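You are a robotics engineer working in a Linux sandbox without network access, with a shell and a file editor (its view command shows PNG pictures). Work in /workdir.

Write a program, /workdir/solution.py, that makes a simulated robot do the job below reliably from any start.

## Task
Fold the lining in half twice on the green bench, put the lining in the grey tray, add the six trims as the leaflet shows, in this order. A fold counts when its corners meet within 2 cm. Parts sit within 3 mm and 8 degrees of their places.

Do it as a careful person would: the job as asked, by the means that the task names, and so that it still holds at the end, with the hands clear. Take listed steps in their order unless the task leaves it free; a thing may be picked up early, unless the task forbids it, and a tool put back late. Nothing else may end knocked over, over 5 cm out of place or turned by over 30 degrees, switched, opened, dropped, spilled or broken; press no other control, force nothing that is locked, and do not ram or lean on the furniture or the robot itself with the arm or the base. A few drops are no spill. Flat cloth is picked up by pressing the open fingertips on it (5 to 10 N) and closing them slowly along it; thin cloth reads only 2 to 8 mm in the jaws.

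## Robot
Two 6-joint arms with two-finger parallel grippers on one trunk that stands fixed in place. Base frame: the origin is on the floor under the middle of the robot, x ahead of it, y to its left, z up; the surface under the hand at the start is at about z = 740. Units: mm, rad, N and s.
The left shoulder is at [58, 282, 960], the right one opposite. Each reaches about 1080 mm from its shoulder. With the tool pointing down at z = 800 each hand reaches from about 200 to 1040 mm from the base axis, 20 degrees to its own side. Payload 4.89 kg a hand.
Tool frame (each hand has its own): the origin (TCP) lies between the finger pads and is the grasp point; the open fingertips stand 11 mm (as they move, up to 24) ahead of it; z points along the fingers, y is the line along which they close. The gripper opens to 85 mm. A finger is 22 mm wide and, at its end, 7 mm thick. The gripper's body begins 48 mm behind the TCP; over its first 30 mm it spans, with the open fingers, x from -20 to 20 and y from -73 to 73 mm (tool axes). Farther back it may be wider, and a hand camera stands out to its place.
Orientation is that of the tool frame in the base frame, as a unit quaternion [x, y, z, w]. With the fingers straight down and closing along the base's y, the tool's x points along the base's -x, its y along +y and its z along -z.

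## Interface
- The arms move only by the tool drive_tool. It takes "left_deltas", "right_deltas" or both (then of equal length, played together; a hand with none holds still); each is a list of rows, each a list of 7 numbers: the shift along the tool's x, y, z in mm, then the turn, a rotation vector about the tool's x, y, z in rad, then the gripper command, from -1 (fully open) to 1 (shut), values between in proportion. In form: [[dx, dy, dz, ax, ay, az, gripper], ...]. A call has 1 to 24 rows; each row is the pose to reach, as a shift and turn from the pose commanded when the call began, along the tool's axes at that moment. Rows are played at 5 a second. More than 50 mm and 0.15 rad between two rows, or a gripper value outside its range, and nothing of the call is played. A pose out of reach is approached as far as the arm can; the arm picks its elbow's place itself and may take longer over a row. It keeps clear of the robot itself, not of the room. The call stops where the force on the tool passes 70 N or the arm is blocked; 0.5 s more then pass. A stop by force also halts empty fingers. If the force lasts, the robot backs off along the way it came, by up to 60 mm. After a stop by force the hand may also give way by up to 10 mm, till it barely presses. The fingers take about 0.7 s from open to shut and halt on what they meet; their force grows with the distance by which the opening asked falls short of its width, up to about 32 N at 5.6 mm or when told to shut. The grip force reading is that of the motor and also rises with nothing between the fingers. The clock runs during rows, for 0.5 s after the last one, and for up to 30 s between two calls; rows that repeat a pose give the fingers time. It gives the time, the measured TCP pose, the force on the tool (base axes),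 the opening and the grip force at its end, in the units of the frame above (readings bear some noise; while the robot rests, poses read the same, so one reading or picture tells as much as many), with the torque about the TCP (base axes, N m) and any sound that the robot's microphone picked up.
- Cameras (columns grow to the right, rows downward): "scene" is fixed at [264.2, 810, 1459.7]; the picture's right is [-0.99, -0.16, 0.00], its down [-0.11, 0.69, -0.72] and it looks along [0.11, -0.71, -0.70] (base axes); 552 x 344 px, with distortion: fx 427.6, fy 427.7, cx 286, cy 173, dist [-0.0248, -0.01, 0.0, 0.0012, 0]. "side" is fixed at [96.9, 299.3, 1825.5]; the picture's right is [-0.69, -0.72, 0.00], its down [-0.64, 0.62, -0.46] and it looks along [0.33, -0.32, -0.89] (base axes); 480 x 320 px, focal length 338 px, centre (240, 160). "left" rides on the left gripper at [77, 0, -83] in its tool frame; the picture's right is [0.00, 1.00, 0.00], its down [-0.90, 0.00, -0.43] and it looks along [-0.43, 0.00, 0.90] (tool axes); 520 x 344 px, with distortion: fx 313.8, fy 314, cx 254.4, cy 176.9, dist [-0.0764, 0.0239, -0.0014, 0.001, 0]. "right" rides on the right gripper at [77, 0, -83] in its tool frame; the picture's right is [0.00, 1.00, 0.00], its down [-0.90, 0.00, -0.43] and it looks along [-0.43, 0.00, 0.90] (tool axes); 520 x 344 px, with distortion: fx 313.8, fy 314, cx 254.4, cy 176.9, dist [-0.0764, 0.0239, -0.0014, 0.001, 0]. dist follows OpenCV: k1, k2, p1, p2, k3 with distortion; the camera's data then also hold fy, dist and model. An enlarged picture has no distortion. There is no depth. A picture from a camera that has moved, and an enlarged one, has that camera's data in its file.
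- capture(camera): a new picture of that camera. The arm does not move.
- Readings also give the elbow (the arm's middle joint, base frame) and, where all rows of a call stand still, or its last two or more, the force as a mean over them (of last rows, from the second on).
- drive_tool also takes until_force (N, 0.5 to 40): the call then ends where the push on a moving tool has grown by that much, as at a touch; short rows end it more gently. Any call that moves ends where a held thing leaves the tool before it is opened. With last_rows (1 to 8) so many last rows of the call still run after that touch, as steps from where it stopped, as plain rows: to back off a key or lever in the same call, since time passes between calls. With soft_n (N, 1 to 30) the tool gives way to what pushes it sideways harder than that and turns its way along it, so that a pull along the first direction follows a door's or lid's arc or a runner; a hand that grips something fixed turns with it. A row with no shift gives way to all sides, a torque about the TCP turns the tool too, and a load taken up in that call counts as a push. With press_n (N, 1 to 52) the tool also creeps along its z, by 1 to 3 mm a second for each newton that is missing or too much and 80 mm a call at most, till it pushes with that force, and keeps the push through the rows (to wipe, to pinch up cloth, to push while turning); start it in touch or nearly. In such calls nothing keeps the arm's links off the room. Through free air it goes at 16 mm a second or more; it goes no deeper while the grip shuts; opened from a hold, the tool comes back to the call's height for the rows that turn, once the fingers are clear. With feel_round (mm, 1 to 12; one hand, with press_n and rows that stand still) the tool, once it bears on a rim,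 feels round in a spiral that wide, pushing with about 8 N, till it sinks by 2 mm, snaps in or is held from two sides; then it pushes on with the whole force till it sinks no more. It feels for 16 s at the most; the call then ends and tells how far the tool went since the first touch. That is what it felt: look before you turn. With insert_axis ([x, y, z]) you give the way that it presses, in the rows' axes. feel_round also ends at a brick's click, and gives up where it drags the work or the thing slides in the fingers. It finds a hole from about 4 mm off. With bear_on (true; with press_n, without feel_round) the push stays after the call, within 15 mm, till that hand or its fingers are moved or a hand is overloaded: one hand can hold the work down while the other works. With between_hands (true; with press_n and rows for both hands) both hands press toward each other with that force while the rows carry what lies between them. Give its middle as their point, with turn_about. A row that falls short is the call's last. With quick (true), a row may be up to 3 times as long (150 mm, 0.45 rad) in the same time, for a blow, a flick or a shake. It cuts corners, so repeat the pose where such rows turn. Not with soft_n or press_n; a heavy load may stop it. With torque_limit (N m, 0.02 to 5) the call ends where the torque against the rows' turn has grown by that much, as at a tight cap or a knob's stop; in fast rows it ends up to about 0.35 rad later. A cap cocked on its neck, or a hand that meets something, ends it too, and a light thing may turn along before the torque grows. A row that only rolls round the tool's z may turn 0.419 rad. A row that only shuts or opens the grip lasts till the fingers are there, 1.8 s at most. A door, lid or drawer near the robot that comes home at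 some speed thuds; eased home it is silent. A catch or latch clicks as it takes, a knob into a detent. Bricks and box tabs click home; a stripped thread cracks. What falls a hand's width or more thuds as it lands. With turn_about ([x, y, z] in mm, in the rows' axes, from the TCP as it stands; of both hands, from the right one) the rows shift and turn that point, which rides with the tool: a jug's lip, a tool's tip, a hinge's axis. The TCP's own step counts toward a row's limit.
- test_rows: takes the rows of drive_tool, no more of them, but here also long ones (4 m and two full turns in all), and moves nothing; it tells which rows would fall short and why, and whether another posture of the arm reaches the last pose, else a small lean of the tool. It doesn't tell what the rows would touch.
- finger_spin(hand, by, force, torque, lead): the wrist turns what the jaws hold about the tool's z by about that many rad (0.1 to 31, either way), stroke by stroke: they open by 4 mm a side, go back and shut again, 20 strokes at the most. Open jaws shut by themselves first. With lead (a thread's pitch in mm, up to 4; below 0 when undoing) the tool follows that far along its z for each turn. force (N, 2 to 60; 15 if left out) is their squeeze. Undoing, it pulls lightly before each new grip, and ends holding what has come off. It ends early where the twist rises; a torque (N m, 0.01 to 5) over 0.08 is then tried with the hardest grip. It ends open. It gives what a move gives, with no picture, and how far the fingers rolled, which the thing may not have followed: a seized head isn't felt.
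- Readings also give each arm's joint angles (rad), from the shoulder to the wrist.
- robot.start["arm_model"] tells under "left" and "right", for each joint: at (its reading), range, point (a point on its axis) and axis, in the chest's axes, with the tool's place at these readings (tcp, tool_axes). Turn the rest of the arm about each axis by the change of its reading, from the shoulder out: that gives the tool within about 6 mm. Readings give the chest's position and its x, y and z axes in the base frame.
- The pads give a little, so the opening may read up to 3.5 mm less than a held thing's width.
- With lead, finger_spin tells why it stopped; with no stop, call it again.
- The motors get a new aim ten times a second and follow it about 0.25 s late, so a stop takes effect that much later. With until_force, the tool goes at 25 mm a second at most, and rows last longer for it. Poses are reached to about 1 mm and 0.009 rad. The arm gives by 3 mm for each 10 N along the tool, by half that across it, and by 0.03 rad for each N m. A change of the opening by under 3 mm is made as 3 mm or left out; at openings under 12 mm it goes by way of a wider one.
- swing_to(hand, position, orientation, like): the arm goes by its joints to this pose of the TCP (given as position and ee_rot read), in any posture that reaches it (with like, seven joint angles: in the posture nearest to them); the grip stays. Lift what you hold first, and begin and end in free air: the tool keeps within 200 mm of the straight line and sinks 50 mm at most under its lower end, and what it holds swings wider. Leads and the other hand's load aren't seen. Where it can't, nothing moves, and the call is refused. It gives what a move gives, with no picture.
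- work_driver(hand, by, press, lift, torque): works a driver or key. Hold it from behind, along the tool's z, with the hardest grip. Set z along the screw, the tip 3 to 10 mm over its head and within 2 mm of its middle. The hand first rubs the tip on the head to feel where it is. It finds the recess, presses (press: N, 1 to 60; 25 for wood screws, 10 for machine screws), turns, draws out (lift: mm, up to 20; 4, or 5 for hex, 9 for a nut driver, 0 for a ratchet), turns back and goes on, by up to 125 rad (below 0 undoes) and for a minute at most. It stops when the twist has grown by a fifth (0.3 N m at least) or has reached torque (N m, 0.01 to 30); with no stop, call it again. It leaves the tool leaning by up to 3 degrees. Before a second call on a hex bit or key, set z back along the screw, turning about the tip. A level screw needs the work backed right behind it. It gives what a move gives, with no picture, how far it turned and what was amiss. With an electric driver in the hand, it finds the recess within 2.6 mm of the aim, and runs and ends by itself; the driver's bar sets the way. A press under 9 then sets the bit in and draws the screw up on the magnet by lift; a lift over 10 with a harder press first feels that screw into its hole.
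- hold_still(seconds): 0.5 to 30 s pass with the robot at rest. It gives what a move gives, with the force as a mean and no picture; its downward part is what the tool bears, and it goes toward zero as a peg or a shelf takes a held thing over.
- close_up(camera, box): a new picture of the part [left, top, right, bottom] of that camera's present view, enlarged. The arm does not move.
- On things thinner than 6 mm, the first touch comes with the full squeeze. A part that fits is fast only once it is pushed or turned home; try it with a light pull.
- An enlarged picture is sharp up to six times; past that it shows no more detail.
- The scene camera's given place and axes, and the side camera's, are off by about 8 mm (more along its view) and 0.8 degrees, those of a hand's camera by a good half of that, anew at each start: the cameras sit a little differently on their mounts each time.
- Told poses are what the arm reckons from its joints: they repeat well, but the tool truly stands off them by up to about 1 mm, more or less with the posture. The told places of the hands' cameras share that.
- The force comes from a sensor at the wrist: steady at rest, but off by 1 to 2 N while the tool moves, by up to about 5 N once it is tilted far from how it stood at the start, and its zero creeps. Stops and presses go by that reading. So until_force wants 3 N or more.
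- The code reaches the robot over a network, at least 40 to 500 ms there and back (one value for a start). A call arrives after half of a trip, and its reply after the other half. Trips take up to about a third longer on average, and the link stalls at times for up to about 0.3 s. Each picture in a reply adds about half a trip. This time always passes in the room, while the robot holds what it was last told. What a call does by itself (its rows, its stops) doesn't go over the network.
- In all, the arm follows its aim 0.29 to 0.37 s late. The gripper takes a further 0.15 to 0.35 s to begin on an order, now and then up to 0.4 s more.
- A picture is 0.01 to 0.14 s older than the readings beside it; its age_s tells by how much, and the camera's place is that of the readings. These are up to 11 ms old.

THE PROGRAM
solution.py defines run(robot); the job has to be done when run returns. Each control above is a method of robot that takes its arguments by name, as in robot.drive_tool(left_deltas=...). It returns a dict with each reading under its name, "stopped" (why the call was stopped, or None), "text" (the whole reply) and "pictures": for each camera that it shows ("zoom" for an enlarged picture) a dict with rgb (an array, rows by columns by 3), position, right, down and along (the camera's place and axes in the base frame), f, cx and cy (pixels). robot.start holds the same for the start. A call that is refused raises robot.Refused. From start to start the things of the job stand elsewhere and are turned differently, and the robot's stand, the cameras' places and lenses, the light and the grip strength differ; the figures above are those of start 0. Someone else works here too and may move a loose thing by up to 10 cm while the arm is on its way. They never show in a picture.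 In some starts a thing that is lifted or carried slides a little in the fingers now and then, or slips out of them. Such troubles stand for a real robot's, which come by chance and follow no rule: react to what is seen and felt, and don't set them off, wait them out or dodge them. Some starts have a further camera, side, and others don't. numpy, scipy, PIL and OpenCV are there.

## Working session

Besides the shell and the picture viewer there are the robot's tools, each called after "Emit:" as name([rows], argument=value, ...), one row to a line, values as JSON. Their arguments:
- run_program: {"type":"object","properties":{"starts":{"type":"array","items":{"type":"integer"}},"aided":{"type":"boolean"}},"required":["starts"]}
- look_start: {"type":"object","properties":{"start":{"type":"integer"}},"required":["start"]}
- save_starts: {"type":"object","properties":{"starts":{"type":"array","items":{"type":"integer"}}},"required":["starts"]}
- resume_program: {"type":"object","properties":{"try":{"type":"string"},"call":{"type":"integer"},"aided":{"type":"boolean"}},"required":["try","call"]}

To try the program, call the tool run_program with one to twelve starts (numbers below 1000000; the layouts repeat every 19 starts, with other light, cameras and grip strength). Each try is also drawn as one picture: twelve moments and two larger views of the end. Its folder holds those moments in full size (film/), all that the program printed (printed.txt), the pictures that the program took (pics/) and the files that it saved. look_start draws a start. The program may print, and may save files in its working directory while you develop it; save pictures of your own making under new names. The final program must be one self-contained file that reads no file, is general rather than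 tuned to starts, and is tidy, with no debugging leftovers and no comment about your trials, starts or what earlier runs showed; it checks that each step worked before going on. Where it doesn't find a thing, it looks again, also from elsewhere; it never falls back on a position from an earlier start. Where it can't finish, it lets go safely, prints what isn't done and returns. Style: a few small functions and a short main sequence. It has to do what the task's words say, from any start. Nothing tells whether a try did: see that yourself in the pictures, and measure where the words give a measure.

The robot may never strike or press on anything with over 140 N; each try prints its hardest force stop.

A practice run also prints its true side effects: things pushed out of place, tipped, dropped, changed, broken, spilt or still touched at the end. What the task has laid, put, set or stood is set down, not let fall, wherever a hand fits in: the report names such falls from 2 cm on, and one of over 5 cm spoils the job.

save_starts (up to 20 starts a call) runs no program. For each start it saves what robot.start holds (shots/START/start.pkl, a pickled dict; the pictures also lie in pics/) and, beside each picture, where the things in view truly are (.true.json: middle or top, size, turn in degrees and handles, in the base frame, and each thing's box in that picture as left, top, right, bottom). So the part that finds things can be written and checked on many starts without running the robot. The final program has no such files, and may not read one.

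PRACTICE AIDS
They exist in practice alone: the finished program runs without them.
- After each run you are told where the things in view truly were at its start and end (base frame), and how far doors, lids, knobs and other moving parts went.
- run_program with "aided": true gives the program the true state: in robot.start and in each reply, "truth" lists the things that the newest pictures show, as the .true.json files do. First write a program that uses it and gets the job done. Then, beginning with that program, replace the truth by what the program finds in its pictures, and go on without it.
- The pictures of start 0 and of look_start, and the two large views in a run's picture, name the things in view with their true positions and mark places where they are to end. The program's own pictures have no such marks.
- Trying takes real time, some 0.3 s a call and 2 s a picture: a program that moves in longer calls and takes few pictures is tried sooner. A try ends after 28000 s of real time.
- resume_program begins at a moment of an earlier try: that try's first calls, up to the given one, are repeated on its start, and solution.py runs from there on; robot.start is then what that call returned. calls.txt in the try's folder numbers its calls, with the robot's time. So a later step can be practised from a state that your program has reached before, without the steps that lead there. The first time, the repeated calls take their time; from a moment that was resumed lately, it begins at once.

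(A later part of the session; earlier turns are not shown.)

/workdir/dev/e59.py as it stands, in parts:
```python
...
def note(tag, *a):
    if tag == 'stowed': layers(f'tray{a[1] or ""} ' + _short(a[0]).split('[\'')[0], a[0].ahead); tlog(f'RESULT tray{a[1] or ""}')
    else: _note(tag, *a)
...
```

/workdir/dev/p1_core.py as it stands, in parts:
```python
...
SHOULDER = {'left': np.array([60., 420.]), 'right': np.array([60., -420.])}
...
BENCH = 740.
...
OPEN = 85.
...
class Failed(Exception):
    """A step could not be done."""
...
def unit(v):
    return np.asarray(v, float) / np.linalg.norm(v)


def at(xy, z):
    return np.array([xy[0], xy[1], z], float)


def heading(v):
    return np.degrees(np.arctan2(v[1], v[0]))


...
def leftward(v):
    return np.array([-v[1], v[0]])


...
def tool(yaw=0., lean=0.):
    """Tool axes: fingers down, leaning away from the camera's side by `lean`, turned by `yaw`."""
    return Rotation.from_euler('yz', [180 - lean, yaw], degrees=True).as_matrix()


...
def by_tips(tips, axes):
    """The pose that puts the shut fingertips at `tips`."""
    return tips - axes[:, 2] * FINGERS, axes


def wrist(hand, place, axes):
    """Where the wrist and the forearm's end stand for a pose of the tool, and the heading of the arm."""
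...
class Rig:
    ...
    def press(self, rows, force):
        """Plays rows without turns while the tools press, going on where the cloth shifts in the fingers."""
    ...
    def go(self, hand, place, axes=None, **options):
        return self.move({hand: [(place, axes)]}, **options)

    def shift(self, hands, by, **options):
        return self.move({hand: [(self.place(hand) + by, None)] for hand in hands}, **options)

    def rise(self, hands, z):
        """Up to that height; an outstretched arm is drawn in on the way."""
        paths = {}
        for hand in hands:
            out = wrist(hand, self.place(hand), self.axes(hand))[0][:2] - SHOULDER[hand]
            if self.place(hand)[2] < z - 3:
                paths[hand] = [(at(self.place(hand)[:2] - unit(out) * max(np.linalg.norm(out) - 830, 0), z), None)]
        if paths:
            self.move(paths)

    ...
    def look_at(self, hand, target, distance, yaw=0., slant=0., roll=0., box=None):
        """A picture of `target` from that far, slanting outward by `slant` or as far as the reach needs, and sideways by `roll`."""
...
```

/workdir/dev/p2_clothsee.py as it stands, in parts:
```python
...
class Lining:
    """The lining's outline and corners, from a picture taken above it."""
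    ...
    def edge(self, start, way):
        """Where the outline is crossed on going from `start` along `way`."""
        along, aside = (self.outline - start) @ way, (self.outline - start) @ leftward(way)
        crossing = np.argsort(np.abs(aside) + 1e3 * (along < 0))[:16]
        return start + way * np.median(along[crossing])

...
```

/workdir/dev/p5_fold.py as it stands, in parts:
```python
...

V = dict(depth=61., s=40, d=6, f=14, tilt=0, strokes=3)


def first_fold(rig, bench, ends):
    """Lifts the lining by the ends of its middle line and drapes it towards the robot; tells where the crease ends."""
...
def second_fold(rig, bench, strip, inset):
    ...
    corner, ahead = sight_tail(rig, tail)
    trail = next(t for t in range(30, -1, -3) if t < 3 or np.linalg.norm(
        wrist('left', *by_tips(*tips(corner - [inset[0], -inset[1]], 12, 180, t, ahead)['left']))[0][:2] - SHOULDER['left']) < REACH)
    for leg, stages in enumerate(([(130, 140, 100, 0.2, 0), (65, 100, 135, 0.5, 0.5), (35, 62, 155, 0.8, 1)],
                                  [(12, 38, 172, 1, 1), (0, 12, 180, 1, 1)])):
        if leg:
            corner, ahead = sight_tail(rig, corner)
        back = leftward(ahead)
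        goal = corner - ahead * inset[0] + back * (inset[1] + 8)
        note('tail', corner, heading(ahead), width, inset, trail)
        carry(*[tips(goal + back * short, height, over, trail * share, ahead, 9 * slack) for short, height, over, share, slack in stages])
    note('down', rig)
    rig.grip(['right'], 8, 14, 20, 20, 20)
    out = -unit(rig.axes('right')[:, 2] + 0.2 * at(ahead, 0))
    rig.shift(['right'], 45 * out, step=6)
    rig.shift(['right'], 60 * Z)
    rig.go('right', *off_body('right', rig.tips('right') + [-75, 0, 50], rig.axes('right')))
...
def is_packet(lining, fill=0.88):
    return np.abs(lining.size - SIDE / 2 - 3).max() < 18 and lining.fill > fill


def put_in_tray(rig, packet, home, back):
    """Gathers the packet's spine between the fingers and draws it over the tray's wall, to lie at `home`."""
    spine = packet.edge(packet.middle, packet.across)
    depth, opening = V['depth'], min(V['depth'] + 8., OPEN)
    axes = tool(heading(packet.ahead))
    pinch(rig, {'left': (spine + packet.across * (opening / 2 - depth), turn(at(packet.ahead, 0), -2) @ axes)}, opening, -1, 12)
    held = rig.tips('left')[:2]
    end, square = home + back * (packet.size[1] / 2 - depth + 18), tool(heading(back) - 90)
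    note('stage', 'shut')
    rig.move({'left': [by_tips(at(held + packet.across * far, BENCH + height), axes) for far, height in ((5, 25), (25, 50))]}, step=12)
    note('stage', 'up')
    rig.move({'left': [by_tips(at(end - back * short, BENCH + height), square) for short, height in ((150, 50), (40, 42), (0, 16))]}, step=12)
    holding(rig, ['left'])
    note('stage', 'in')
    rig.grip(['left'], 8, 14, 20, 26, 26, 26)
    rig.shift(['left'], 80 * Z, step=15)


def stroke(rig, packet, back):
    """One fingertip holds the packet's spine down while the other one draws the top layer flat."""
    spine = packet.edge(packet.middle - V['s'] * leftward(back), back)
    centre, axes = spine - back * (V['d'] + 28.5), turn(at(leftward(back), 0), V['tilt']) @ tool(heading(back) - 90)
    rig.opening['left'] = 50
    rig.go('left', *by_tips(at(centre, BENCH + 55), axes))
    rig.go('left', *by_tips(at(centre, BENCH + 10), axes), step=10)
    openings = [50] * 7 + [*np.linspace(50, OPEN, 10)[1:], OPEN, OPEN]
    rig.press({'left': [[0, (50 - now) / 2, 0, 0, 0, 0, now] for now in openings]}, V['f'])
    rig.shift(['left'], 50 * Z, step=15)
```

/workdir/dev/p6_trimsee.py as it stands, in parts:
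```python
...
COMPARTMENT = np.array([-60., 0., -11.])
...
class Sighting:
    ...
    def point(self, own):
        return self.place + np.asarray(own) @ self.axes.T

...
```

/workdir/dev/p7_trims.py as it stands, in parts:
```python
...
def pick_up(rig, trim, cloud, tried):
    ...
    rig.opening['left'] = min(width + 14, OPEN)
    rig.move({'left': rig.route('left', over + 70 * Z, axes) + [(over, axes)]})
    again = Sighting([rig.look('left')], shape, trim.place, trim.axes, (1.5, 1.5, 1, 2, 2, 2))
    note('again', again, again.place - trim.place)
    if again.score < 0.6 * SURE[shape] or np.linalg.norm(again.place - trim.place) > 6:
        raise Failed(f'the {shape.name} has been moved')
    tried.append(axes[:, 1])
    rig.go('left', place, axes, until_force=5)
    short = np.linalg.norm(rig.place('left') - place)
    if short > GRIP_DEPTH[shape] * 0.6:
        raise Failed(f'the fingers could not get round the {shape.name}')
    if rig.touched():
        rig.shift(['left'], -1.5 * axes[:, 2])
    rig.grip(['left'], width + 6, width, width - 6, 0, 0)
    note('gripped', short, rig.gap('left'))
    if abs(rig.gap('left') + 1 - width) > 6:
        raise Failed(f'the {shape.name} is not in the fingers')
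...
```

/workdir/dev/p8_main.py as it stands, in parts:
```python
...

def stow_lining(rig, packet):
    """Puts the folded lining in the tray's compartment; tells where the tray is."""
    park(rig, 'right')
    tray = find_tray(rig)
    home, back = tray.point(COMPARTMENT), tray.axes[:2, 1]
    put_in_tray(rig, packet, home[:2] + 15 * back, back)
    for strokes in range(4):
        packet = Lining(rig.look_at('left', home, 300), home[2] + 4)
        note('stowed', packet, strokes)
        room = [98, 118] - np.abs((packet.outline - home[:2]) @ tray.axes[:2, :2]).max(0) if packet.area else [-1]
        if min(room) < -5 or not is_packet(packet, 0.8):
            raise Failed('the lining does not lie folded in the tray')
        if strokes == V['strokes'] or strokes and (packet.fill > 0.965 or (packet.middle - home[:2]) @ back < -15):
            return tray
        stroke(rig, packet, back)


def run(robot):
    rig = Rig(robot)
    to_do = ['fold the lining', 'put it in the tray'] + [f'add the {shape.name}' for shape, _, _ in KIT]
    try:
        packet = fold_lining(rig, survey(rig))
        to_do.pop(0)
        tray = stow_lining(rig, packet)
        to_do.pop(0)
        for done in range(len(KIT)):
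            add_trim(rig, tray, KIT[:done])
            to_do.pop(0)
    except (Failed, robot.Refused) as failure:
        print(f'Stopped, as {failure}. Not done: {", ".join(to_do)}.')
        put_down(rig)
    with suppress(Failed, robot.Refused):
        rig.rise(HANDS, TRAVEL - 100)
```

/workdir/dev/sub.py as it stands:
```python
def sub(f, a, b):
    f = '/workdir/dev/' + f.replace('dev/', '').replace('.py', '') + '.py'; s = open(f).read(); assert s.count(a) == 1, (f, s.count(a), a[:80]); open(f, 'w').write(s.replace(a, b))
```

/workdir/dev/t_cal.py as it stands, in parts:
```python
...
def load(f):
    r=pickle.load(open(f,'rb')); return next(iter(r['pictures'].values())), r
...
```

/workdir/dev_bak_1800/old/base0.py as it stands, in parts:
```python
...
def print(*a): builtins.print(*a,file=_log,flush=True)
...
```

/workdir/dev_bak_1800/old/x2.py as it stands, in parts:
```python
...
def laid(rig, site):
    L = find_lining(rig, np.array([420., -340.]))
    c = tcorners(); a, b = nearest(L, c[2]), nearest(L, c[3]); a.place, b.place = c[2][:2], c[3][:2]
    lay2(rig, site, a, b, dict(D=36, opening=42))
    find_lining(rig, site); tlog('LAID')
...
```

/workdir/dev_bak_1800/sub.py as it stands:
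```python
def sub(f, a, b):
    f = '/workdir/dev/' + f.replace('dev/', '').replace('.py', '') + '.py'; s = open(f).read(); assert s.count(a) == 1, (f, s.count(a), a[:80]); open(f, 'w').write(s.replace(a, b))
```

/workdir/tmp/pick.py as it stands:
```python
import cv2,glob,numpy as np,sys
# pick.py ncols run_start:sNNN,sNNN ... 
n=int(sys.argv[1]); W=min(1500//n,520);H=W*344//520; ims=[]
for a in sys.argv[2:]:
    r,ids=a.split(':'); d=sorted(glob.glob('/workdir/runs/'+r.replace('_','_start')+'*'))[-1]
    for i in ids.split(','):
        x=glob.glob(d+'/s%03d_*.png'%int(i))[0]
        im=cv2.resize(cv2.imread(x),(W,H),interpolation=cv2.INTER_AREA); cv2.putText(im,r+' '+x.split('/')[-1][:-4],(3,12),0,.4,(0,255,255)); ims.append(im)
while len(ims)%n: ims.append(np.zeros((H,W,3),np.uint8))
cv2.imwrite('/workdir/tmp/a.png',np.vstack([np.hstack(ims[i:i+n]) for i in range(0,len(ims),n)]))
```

```bash
cd /workdir && sed -n '438,450p' runs/086_start589/calls.txt | cut -c1-200; python3 - <<'E'
import pickle,numpy as np
np.set_printoptions(precision=2,suppress=True)
k=pickle.load(open('/workdir/runs/086_start589/s113_l.pkl','rb'))['r']
print({a:b for a,b in k.items() if a not in('pictures','truth','text')})
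E
grep -h "grasp\|again\|gripped" runs/086_start{593,594,595,596,600,598}/log.txt runs/083_*/log.txt | grep -A2 "grasp [4-9]" | cut -c1-130 | head -90; python3 tmp/pick.py 3 086_589:110,112,113
```

```text
438 751.4 s capture
439 751.8 s close_up
440 755.4 s test_rows
441 758.8 s drive_tool
442 759.0 s capture
443 761.5 s drive_tool
444 763.5 s drive_tool
445 765.0 s drive_tool
446 766.4 s drive_tool
447 767.7 s drive_tool
448 768.9 s drive_tool
449 770.0 s drive_tool
450 771.2 s drive_tool
{'stopped': None, 'taken': ''}
  [463 s116 t917] grasp 50 57.05 -33.32 69.08
  [465 s117 t923] again <buc 0.64 [273.3 419.5 758.9] t5 err[-0.7 -1.5 -0.1] t8> [-1.5 -0.1  0.9]
  [467 s117 t929] gripped 0.95 32.8
--
  [266 s62 t446] grasp 45 46.96 72.59 155.76
  [268 s63 t453] again <thr 0.48 [517.2 528.1 760. ] t96 err[0.2 0.1 1. ] t95> [-0.5 -0.1  0.1]
  [270 s63 t459] gripped 0.54 41.1
--
  [370 s93 t592] grasp 40 40.29 19.78 21.57
  [372 s94 t598] again <bob 0.59 [335.4 362.9 755.4] t2 err[-0.6 -0.1  0.4] t0> [-0.6 -0.5  0.9]
  [375 s94 t604] gripped 0.78 24.5
--
  [477 s124 t726] grasp 70 76.12 -60.74 29.93
  [479 s125 t733] again <buc 0.63 [273.8 382.5 755.2] t13 err[-0.2  0.5 -2.8] t9> [-0.5  0.  -1.6]
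  [481 s125 t738] gripped 0.89 32.5
--
  [299 s72 t630] grasp 45 48.27 -260.56 154.62
  [301 s73 t639] again <thr 0.47 [442.2 432.2 759.2] t94 err[0.2 1.2 0.2] t95> [-0.2  1.   0.7]
  [303 s73 t646] gripped 1.04 41.6
--
  [360 s91 t742] grasp 55 58.6 -56.95 65.41
  [362 s92 t749] again <thr 0.54 [561.4 401.7 759.1] t94 err[ 0.4 -1.3  0.1] t95> [-0.9 -0.3  0.3]
  [364 s92 t756] gripped 0.46 41.2
--
  [499 s134 t1002] grasp 40 40.13 11.54 33.92
  [501 s135 t1009] again <bob 0.59 [321.4 327.5 756.4] t3 err[ 0.4 -0.5  1.4] t0> [-0.7 -0.2  2.4]
  [504 s135 t1018] gripped 0.88 25.2
--
  [456 s120 t695] grasp 70 71.56 64.02 88.28
  [458 s121 t700] again <buc 0.58 [271.3 353.1 755. ] t2 err[ 0.3  0.1 -0. ] t0> [0.4 0.3 0.6]
  [460 s121 t704] gripped 0.99 32.4
--
  [464 s115 t734] grasp 60 63.23 -47.4 34.67
  [466 s116 t740] again <buc 0.53 [248.8 361.  751.1] t3 err[-0.2 -1.  -3.9] t0> [-1.4  0.  -3.3]
  [468 s116 t744] gripped 0.6 32.8
--
  [436 s113 t668] grasp 60 63.62 -16.59 32.59
  [438 s114 t673] again <buc 0.54 [279.2 424.7 757.3] t14 err[ 0.2  0.7 -1.7] t9> [-0.2 -0.7 -1.3]
  [440 s114 t678] gripped 0.66 32.4
--
  [390 s99 t637] grasp 40 40.1 15.84 13.98
  [392 s100 t643] again <bob 0.63 [326.8 361.9 756.2] t0 err[-1.2 -0.1  1.2] t0> [-1.1 -0.5  2.3]
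  [395 s100 t650] gripped 1.63 24.3
--
  [510 s140 t798] grasp 80 201.95 -0.86 -10.03
  [512 s141 t804] again <bob 0.14 [591.3  30.7 748.8] t103 err[  98.3 -179.3  -15.2] t0> [-7.  -0.5 -3.5]
  [575 s165 t887] grasp 100 262.76 -0.06 -16.84
--
  [788 s247 t1174] grasp 80 182.68 1.65 -6.94
  [790 s248 t1183] again <bob 0.49 [467.8 152.7 765.8] t76 err[-25.2 -57.3   1.8] t0> [-3.6 -1.  -0.3]
  [882 s284 t1304] grasp 55 223.78 -0.04 -9.57
  [884 s285 t1310] again <bob 0.60 [457.7  63.1 766.7] t99 err[ -35.3 -146.9    2.7] t0> [-0.8 -1.  -0.9]
  [992 s329 t1451] grasp 55 267.69 0.09 -8.56
  [994 s330 t1457] again <bob 0.60 [455.2  59.7 751.2] t100 err[ -37.8 -150.3  -12.8] t0> [-3.9 -9.2 -5.1]
  [1076 s362 t1572] grasp 120 324.54 -0.11 -7.05
--
  [439 s117 t822] grasp 50 52.26 69.05 88.05
  [441 s118 t829] again <buc 0.57 [304.9 435.5 757. ] t8 err[-0.1 -0.5 -1. ] t8> [-1.3 -0.6  0.1]
  [443 s118 t835] gripped 0.72 32.4
--
  [392 s106 t663] grasp 40 41.03 3.58 64.48
  [394 s107 t669] again <buc 0.51 [332.3 343.8 759.5] t7 err[ 0.3 -0.2 -0.5] t9> [-0.2  0.4  0.7]
  [396 s107 t674] gripped 0.84 32.8
--
  [447 s113 t670] grasp 50 55.85 -48.48 36.51
  [449 s114 t676] again <buc 0.55 [323.4 327.5 756.2] t13 err[-0.6 -0.5 -0.8] t9> [-0.4  0.1 -1. ]
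  [451 s114 t681] gripped 0.43 32.7
--
  [461 s115 t929] grasp 60 66.61 -52.79 27.8
  [463 s116 t936] again <buc 0.42 [275.7 368.3 757.7] t19 err[ 1.7  0.3 -0.3] t9> [-0.4 -0.9  0.1]
  [465 s116 t942] gripped 0.85 32.9
--
  [390 s106 t636] grasp 40 44.68 25.08 77.88
  [392 s107 t641] again <buc 0.52 [348.3 382.3 756.5] t14 err[ 0.3  0.3 -1.5] t13> [-0.3 -0.6 -0.6]
  [394 s107 t647] gripped 0.37 32.8
--
  [408 s108 t717] grasp 80 80.96 74.71 58.39
  [410 s109 t724] again <buc 0.54 [247.5 391.3 754.4] t2 err[ 0.5 -0.7 -0.6] t0> [ 0.8 -0.2 -0.9]
  [413 s109 t730] gripped 3.9 32.5
--
  [270 s66 t461] grasp 45 48.33 89.06 171.48
  [272 s67 t468] again <thr 0.47 [585.  473.4 759.3] t95 err[-0.  -0.6  0.3] t95> [-0.6 -0.6 -0.3]
  [274 s67 t474] gripped 1.09 41.6
  [298 s73 t505] grasp 45 47.91 85.13 195.84
  [300 s74 t511] again <thr 0.47 [571.3 506.3 759.6] t95 err[-0.7 -0.7  0.6] t95> [-0.5 -0.5  0.2]
  [302 s74 t517] gripped 0.21 41.6
--
  [480 s128 t740] grasp 50 52.98 -22.24 47.29
  [482 s129 t745] again <buc 0.57 [313.6 346.2 753.1] t12 err[ 0.6  0.2 -3.9] t9> [ 0.4 -0.4 -2.4]
  [484 s129 t750] gripped 0.6 32.3
```

View /workdir/runs/086_start589/film.png

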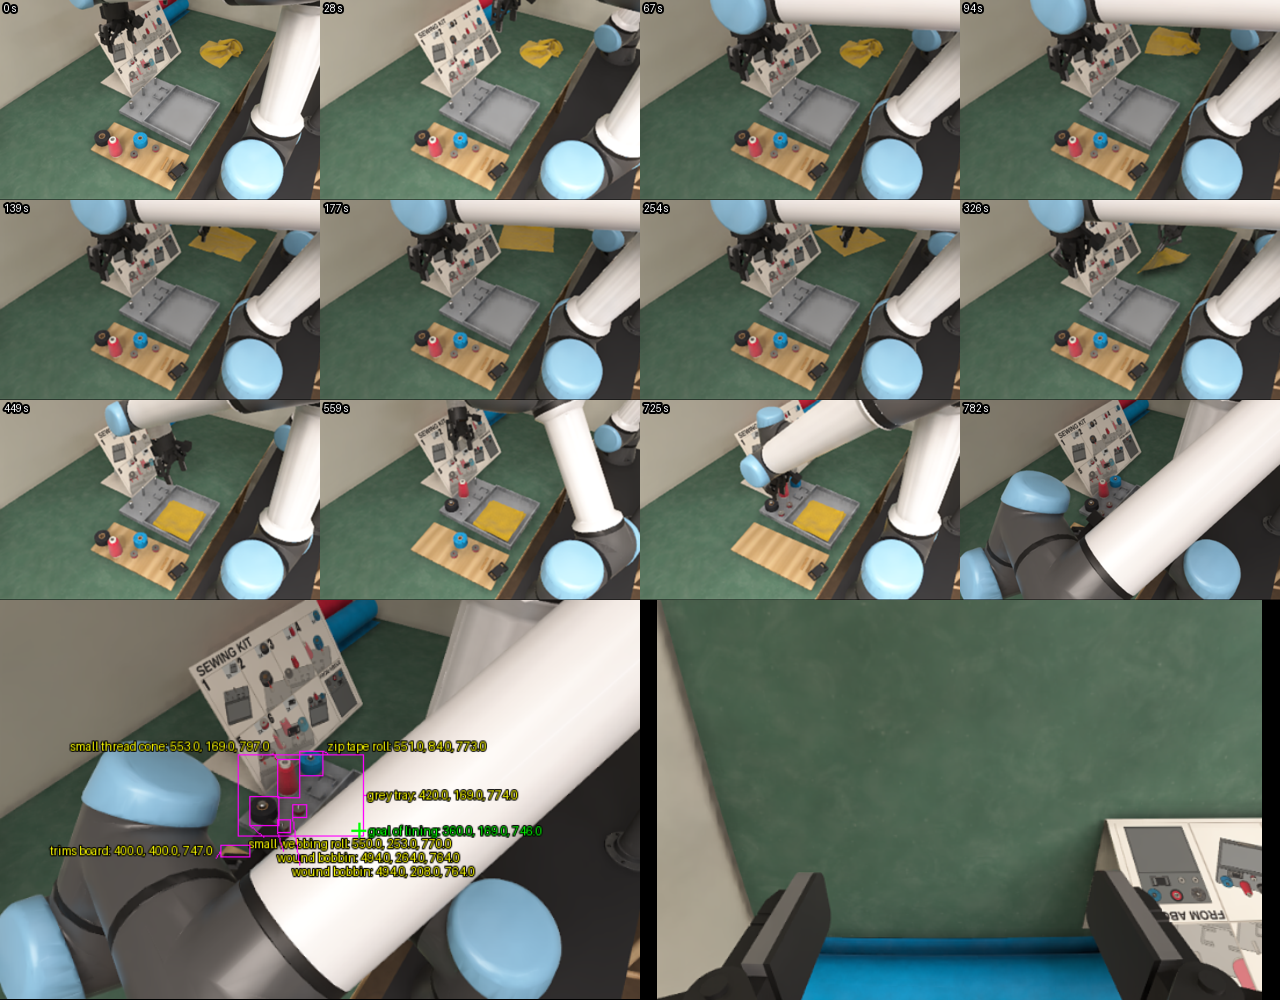

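```bash
cd /workdir && cat > tmp/ed.py <<'E'
from sub import sub
sub('p1_core', '''        """Up to that height; an outstretched arm is drawn in on the way."""
        paths = {}
        for hand in hands:
            out = wrist(hand, self.place(hand), self.axes(hand))[0][:2] - SHOULDER[hand]
            if self.place(hand)[2] < z - 3:
                paths[hand] = [(at(self.place(hand)[:2] - unit(out) * max(np.linalg.norm(out) - 830, 0), z), None)]
''', '''        """Up to that height; on the way an outstretched arm is drawn in, and a hand near its shoulder moves off."""
        paths = {}
        for hand in hands:
            place = self.place(hand)
            near, far = place[:2] - SHOULDER[hand], wrist(hand, place, self.axes(hand))[0][:2] - SHOULDER[hand]
            aside = unit(near) * max(330 - np.linalg.norm(near), 0) - unit(far) * max(np.linalg.norm(far) - 830, 0)
            if place[2] < z - 3:
                paths[hand] = [(at(place[:2] + aside, z), None)]
''')
sub('p7_trims', "short = np.linalg.norm(rig.place('left') - place)", "short = rig.place('left')[2] - place[2]")
sub('p5_fold', "corner - ahead * inset[0] + back * (inset[1] + 8)", "corner - ahead * (inset[0] + 2.5) + back * (inset[1] + 6)")
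sub('p5_fold', "V = dict(depth=61., s=40, d=6, f=14, tilt=0, strokes=3)\n\n\n", "")
sub('p5_fold', "    depth, opening = V['depth'], min(V['depth'] + 8., OPEN)\n", "    depth, opening = 61., 69.\n")
s=open('/workdir/dev/p5_fold.py').read(); s=s[:s.index('def stroke')]+'''def stroke(rig, packet, back):
    """One fingertip holds the packet's spine down while the other one draws the top layer flat."""
    centre, axes = packet.edge(packet.middle - 40 * leftward(back), back) - 36 * back, tool(heading(back) - 90)
    rig.opening['left'] = 50
    rig.go('left', *by_tips(at(centre, BENCH + 55), axes))
    rig.go('left', *by_tips(at(centre, BENCH + 10), axes), step=10)
    openings = [50] * 7 + [*np.linspace(50, OPEN, 10)[1:], OPEN, OPEN]
    rig.press({'left': [[0, (50 - now) / 2, 0, 0, 0, 0, now] for now in openings]}, 14)
    rig.shift(['left'], 50 * Z, step=15)
'''; open('/workdir/dev/p5_fold.py','w').write(s)
s=open('/workdir/dev/p8_main.py').read(); a=s.index("    put_in_tray(rig, packet, home[:2]"); b=s.index("def run(")
s=s[:a]+'''    put_in_tray(rig, packet, home[:2] + 12 * back, back)
    packet = laid = packet_in_tray(rig, tray)
    note('stowed', packet, 0)
    for _ in range(3):
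        if (laid.middle - packet.middle) @ back < 10:       # once it is taut, the packet follows the stroke as a whole
            stroke(rig, packet, back)
            packet = packet_in_tray(rig, tray)
            note('stowed', packet, _ + 1)
    return tray


'''+s[b:]
s=s.replace('''def stow_lining''','''def packet_in_tray(rig, tray):
    home = tray.point(COMPARTMENT)
    for distance in (300, 380):
        packet = Lining(rig.look_at('left', home, distance), home[2] + 4)
        if packet.area and is_packet(packet, 0.8) and np.all(np.abs((packet.outline - home[:2]) @ tray.axes[:2, :2]) < [108, 128]):
            return packet
    raise Failed('the lining does not lie folded in the tray')


def stow_lining''')
open('/workdir/dev/p8_main.py','w').write(s)
E
PYTHONPATH=dev python3 tmp/ed.py; dev/mk e59; grep -n "V\[" dev/p*.py; grep -E "slide|find_lining|RESULT flat" runs/084_start582/log.txt | cut -c1-200 | head -24; python3 tmp/pick.py 4 084_582:15,16,17,18,19,20,21,22,23,24,25,26,27,28,29,30
```

```text
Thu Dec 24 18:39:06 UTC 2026
checked 1614 lines DUPLICATES {'survey', 'first_fold', 'second_fold', 'add_trim', 'find_lining', 'run', 'note'}
[45-51 s16 t83 r72] find_lining  [ 492. -434.]  -> L area 0.29 c[ 448.4 -508. ] size[201.5 183.4] fill 0.748 rot -30 ['C[ 513.2 -594.7] d1.1', 'C[ 428.  -401.2] d1.2', 'C[ 416.4 -590.5] d3.1', 'C[ 354
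[51-55 s16 t96 r91] slide  [ 436.9 -435.6] [ 427.  -225.8]  ->  l[ 449.8  380.2 1078.5] F[ 0.3 -0.7  0.5] g85.2/0.0 r[ 425.9 -225.9  839.7] F[-0.3  0.3  0. ] g0.0/27.3
[55-59 s17 t101 r96] find_lining  [ 443.4 -403.2]  -> L area 0.50 c[ 436.5 -367. ] size[232.8 290.9] fill 0.709 rot 38 ['C[ 291.6 -388. ] d0.9', 'C[ 420.7 -199.4] d1.1', 'C[ 556.4 -461.4] d1.2', 'C[ 3
[59-63 s17 t113 r112] slide  [ 534.1 -440.6] [ 647.9 -538.2]  ->  l[ 449.7  380.1 1078.5] F[-0.2 -0.4 -0.1] g85.2/0.1 r[ 648.1 -537.3  838. ] F[-0.7  0.   0. ] g0.0/27.2
[63-67 s18 t118 r118] find_lining  [ 493.4 -415.8]  -> L area 0.73 c[ 497.3 -429.2] size[297. 318.] fill 0.737 rot 20 ['C[ 324.4 -339.5] d0.9', 'C[ 667.2 -552.1] d1.0', 'C[ 357.1 -510.4] d1.7', 'C[ 52
[67-71 s18 t130 r133] slide  [ 379.7 -497.3] [ 310.5 -537.4]  ->  l[ 449.6  380.2 1078.5] F[ 0.4 -0.5 -0.1] g85.2/0.1 r[ 311.8 -537.2  841.9] F[0.2 0.2 0. ] g0.0/26.2
[71-75 s19 t136 r139] find_lining  [ 462.7 -449.3]  -> L area 0.81 c[ 444.9 -457.6] size[315.8 303. ] fill 0.811 rot -0 ['C[ 608.8 -598. ] d1.0', 'C[ 305.  -310.6] d1.1', 'C[ 297.  -551.7] d1.3', 'C[ 
[75-79 s19 t147 r154] slide  [ 500.8 -320.5] [ 536.4 -248.8]  ->  l[ 449.7  380.  1078.5] F[ 0.4 -0.9  0.4] g85.2/0.0 r[ 536.4 -249.   838.9] F[-0.1  0.2  0.1] g0.0/27.2
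[79-83 s20 t153 r159] find_lining  [ 462.7 -421.8]  -> L area 0.85 c[ 469.5 -402.7] size[312.7 312.7] fill 0.837 rot 2 ['C[ 331.7 -251.7] d0.8', 'C[ 637.  -538.6] d1.0', 'C[ 327.7 -522.7] d1.5', 'C[ 5
[83-87 s20 t163 r171] slide  [ 620.5 -523.8] [ 658.6 -556.2]  ->  l[ 449.7  380.1 1078.5] F[ 0.2 -0.5  0.3] g85.2/0.1 r[ 658.4 -556.   838.4] F[ 0.  -0.4  0.2] g0.0/24.8
[87-91 s21 t168 r176] find_lining  [ 488.6 -418.9]  -> L area 0.88 c[ 498.5 -428.9] size[318.5 311.7] fill 0.847 rot 2 ['C[ 359.9 -272.6] d0.8', 'C[ 669.4 -566. ] d1.1', 'C[ 355.  -550.6] d1.7', 'C[ 5
[91-95 s21 t183 r198] slide  [ 435.7 -286.5] [ 445.  -116.7]  ->  l[ 449.7  380.1 1078.5] F[ 0.3 -0.3  0.7] g85.2/0.1 r[ 444.1 -117.2  838.6] F[-0.5 -0.1  0.2] g0.0/24.4
[95-99 s22 t188 r204] find_lining  [ 503.2 -344. ]  -> L area 0.89 c[ 482.4 -280.1] size[312.6 315.9] fill 0.867 rot -6 ['C[ 631.2 -441.6] d0.9', 'C[ 370.  -103.6] d1.0', 'C[ 325.8 -404.6] d1.2', 'C[ 
[99-103 s22 t199 r221] slide  [ 344.3 -390.9] [ 303.7 -435.1]  ->  l[ 449.7  380.2 1078.5] F[0.  0.1 0.3] g85.2/0.2 r[ 307.4 -435.1  844.2] F[-0.1 -0.6 -0.2] g0.0/27.1
[103-107 s23 t205 r228] find_lining  [ 462.1 -302.2]  -> L area 0.89 c[ 453.6 -307.1] size[316.8 314.3] fill 0.862 rot -5 ['C[ 339.7 -130.9] d0.9', 'C[ 606.3 -464.7] d0.9', 'C[ 296.1 -434.8] d0.9', 'C
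[107-111 s23 t218 r249] slide  [ 521.1 -438.6] [ 499.2 -556.6]  ->  l[ 449.7  380.2 1078.5] F[ 0.2 -0.1  0.3] g85.2/0.1 r[ 499.  -556.6  838.1] F[ 0.2  0.1 -0.1] g0.0/26.9
[111-115 s24 t223 r255] find_lining  [ 442.6 -366.1]  -> L area 0.90 c[ 459.3 -405.3] size[317.5 315.2] fill 0.864 rot -16 ['C[ 376.9 -211.9] d0.9', 'C[ 579.8 -589.2] d1.0', 'C[ 281.  -500.9] d1.0', '
[115-119 s24 t234 r269] slide  [ 569.2 -569.8] [ 594.9 -612.6]  ->  l[ 449.8  380.  1078.5] F[ 0.2 -0.3  0.2] g85.2/0.1 r[ 595.2 -613.2  838.4] F[0.  0.2 0.1] g0.0/27.6
[119-123 s25 t239 r275] find_lining  [ 472.2 -426.7]  -> L area 0.91 c[ 481.3 -442.3] size[317.8 313. ] fill 0.875 rot -16 ['C[ 396.4 -249.3] d0.8', 'C[ 602.4 -626.9] d0.9', 'C[ 302.6 -538. ] d1.0', '
[123-127 s25 t250 r289] slide  [ 467.8 -287.4] [ 472.9 -232.6]  ->  l[ 449.6  380.2 1078.5] F[ 0.2 -0.3 -0.4] g85.2/0.0 r[ 472.3 -232.3  838.9] F[-0.2 -0.4  0. ] g0.0/19.3
[127-131 s26 t255 r295] find_lining  [ 483.9 -414.9]  -> L area 0.91 c[ 481.5 -395.8] size[314.3 317. ] fill 0.873 rot -18 ['C[ 597.  -583.4] d0.9', 'C[ 402.  -199.6] d0.9', 'C[ 301.6 -490. ] d1.0', '
RESULT flat [[298, -490, 741], [400, -197, 741], [541, -296, 743], [596, -586, 741]] sides [313, 310, 172, 295] open 0.87 top 765.0 {}
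[142-147 s28 t309 r423] find_lining  [ 429.9 -217.8]  -> L area 0.53 c[ 435.4 -222.6] size[162.1 321.2] fill 0.979 rot 1 ['C[509.6 -63.3] d0.6', 'C[355.6 -64. ] d1.2', 'C[ 357.5 -379.2] d1.3', 'C[ 511
[179-183 s35 t408 r712] find_lining  [ 393.5 -145.4]  -> L area 0.27 c[ 400.4 -143.8] size[166.5 159.8] fill 0.963 rot 16 ['C[302.1 -92.6] d1.5', 'C[451.6 -49.7] d1.9', 'C[ 350.3 -238.5] d2.0', 'C[ 49
```

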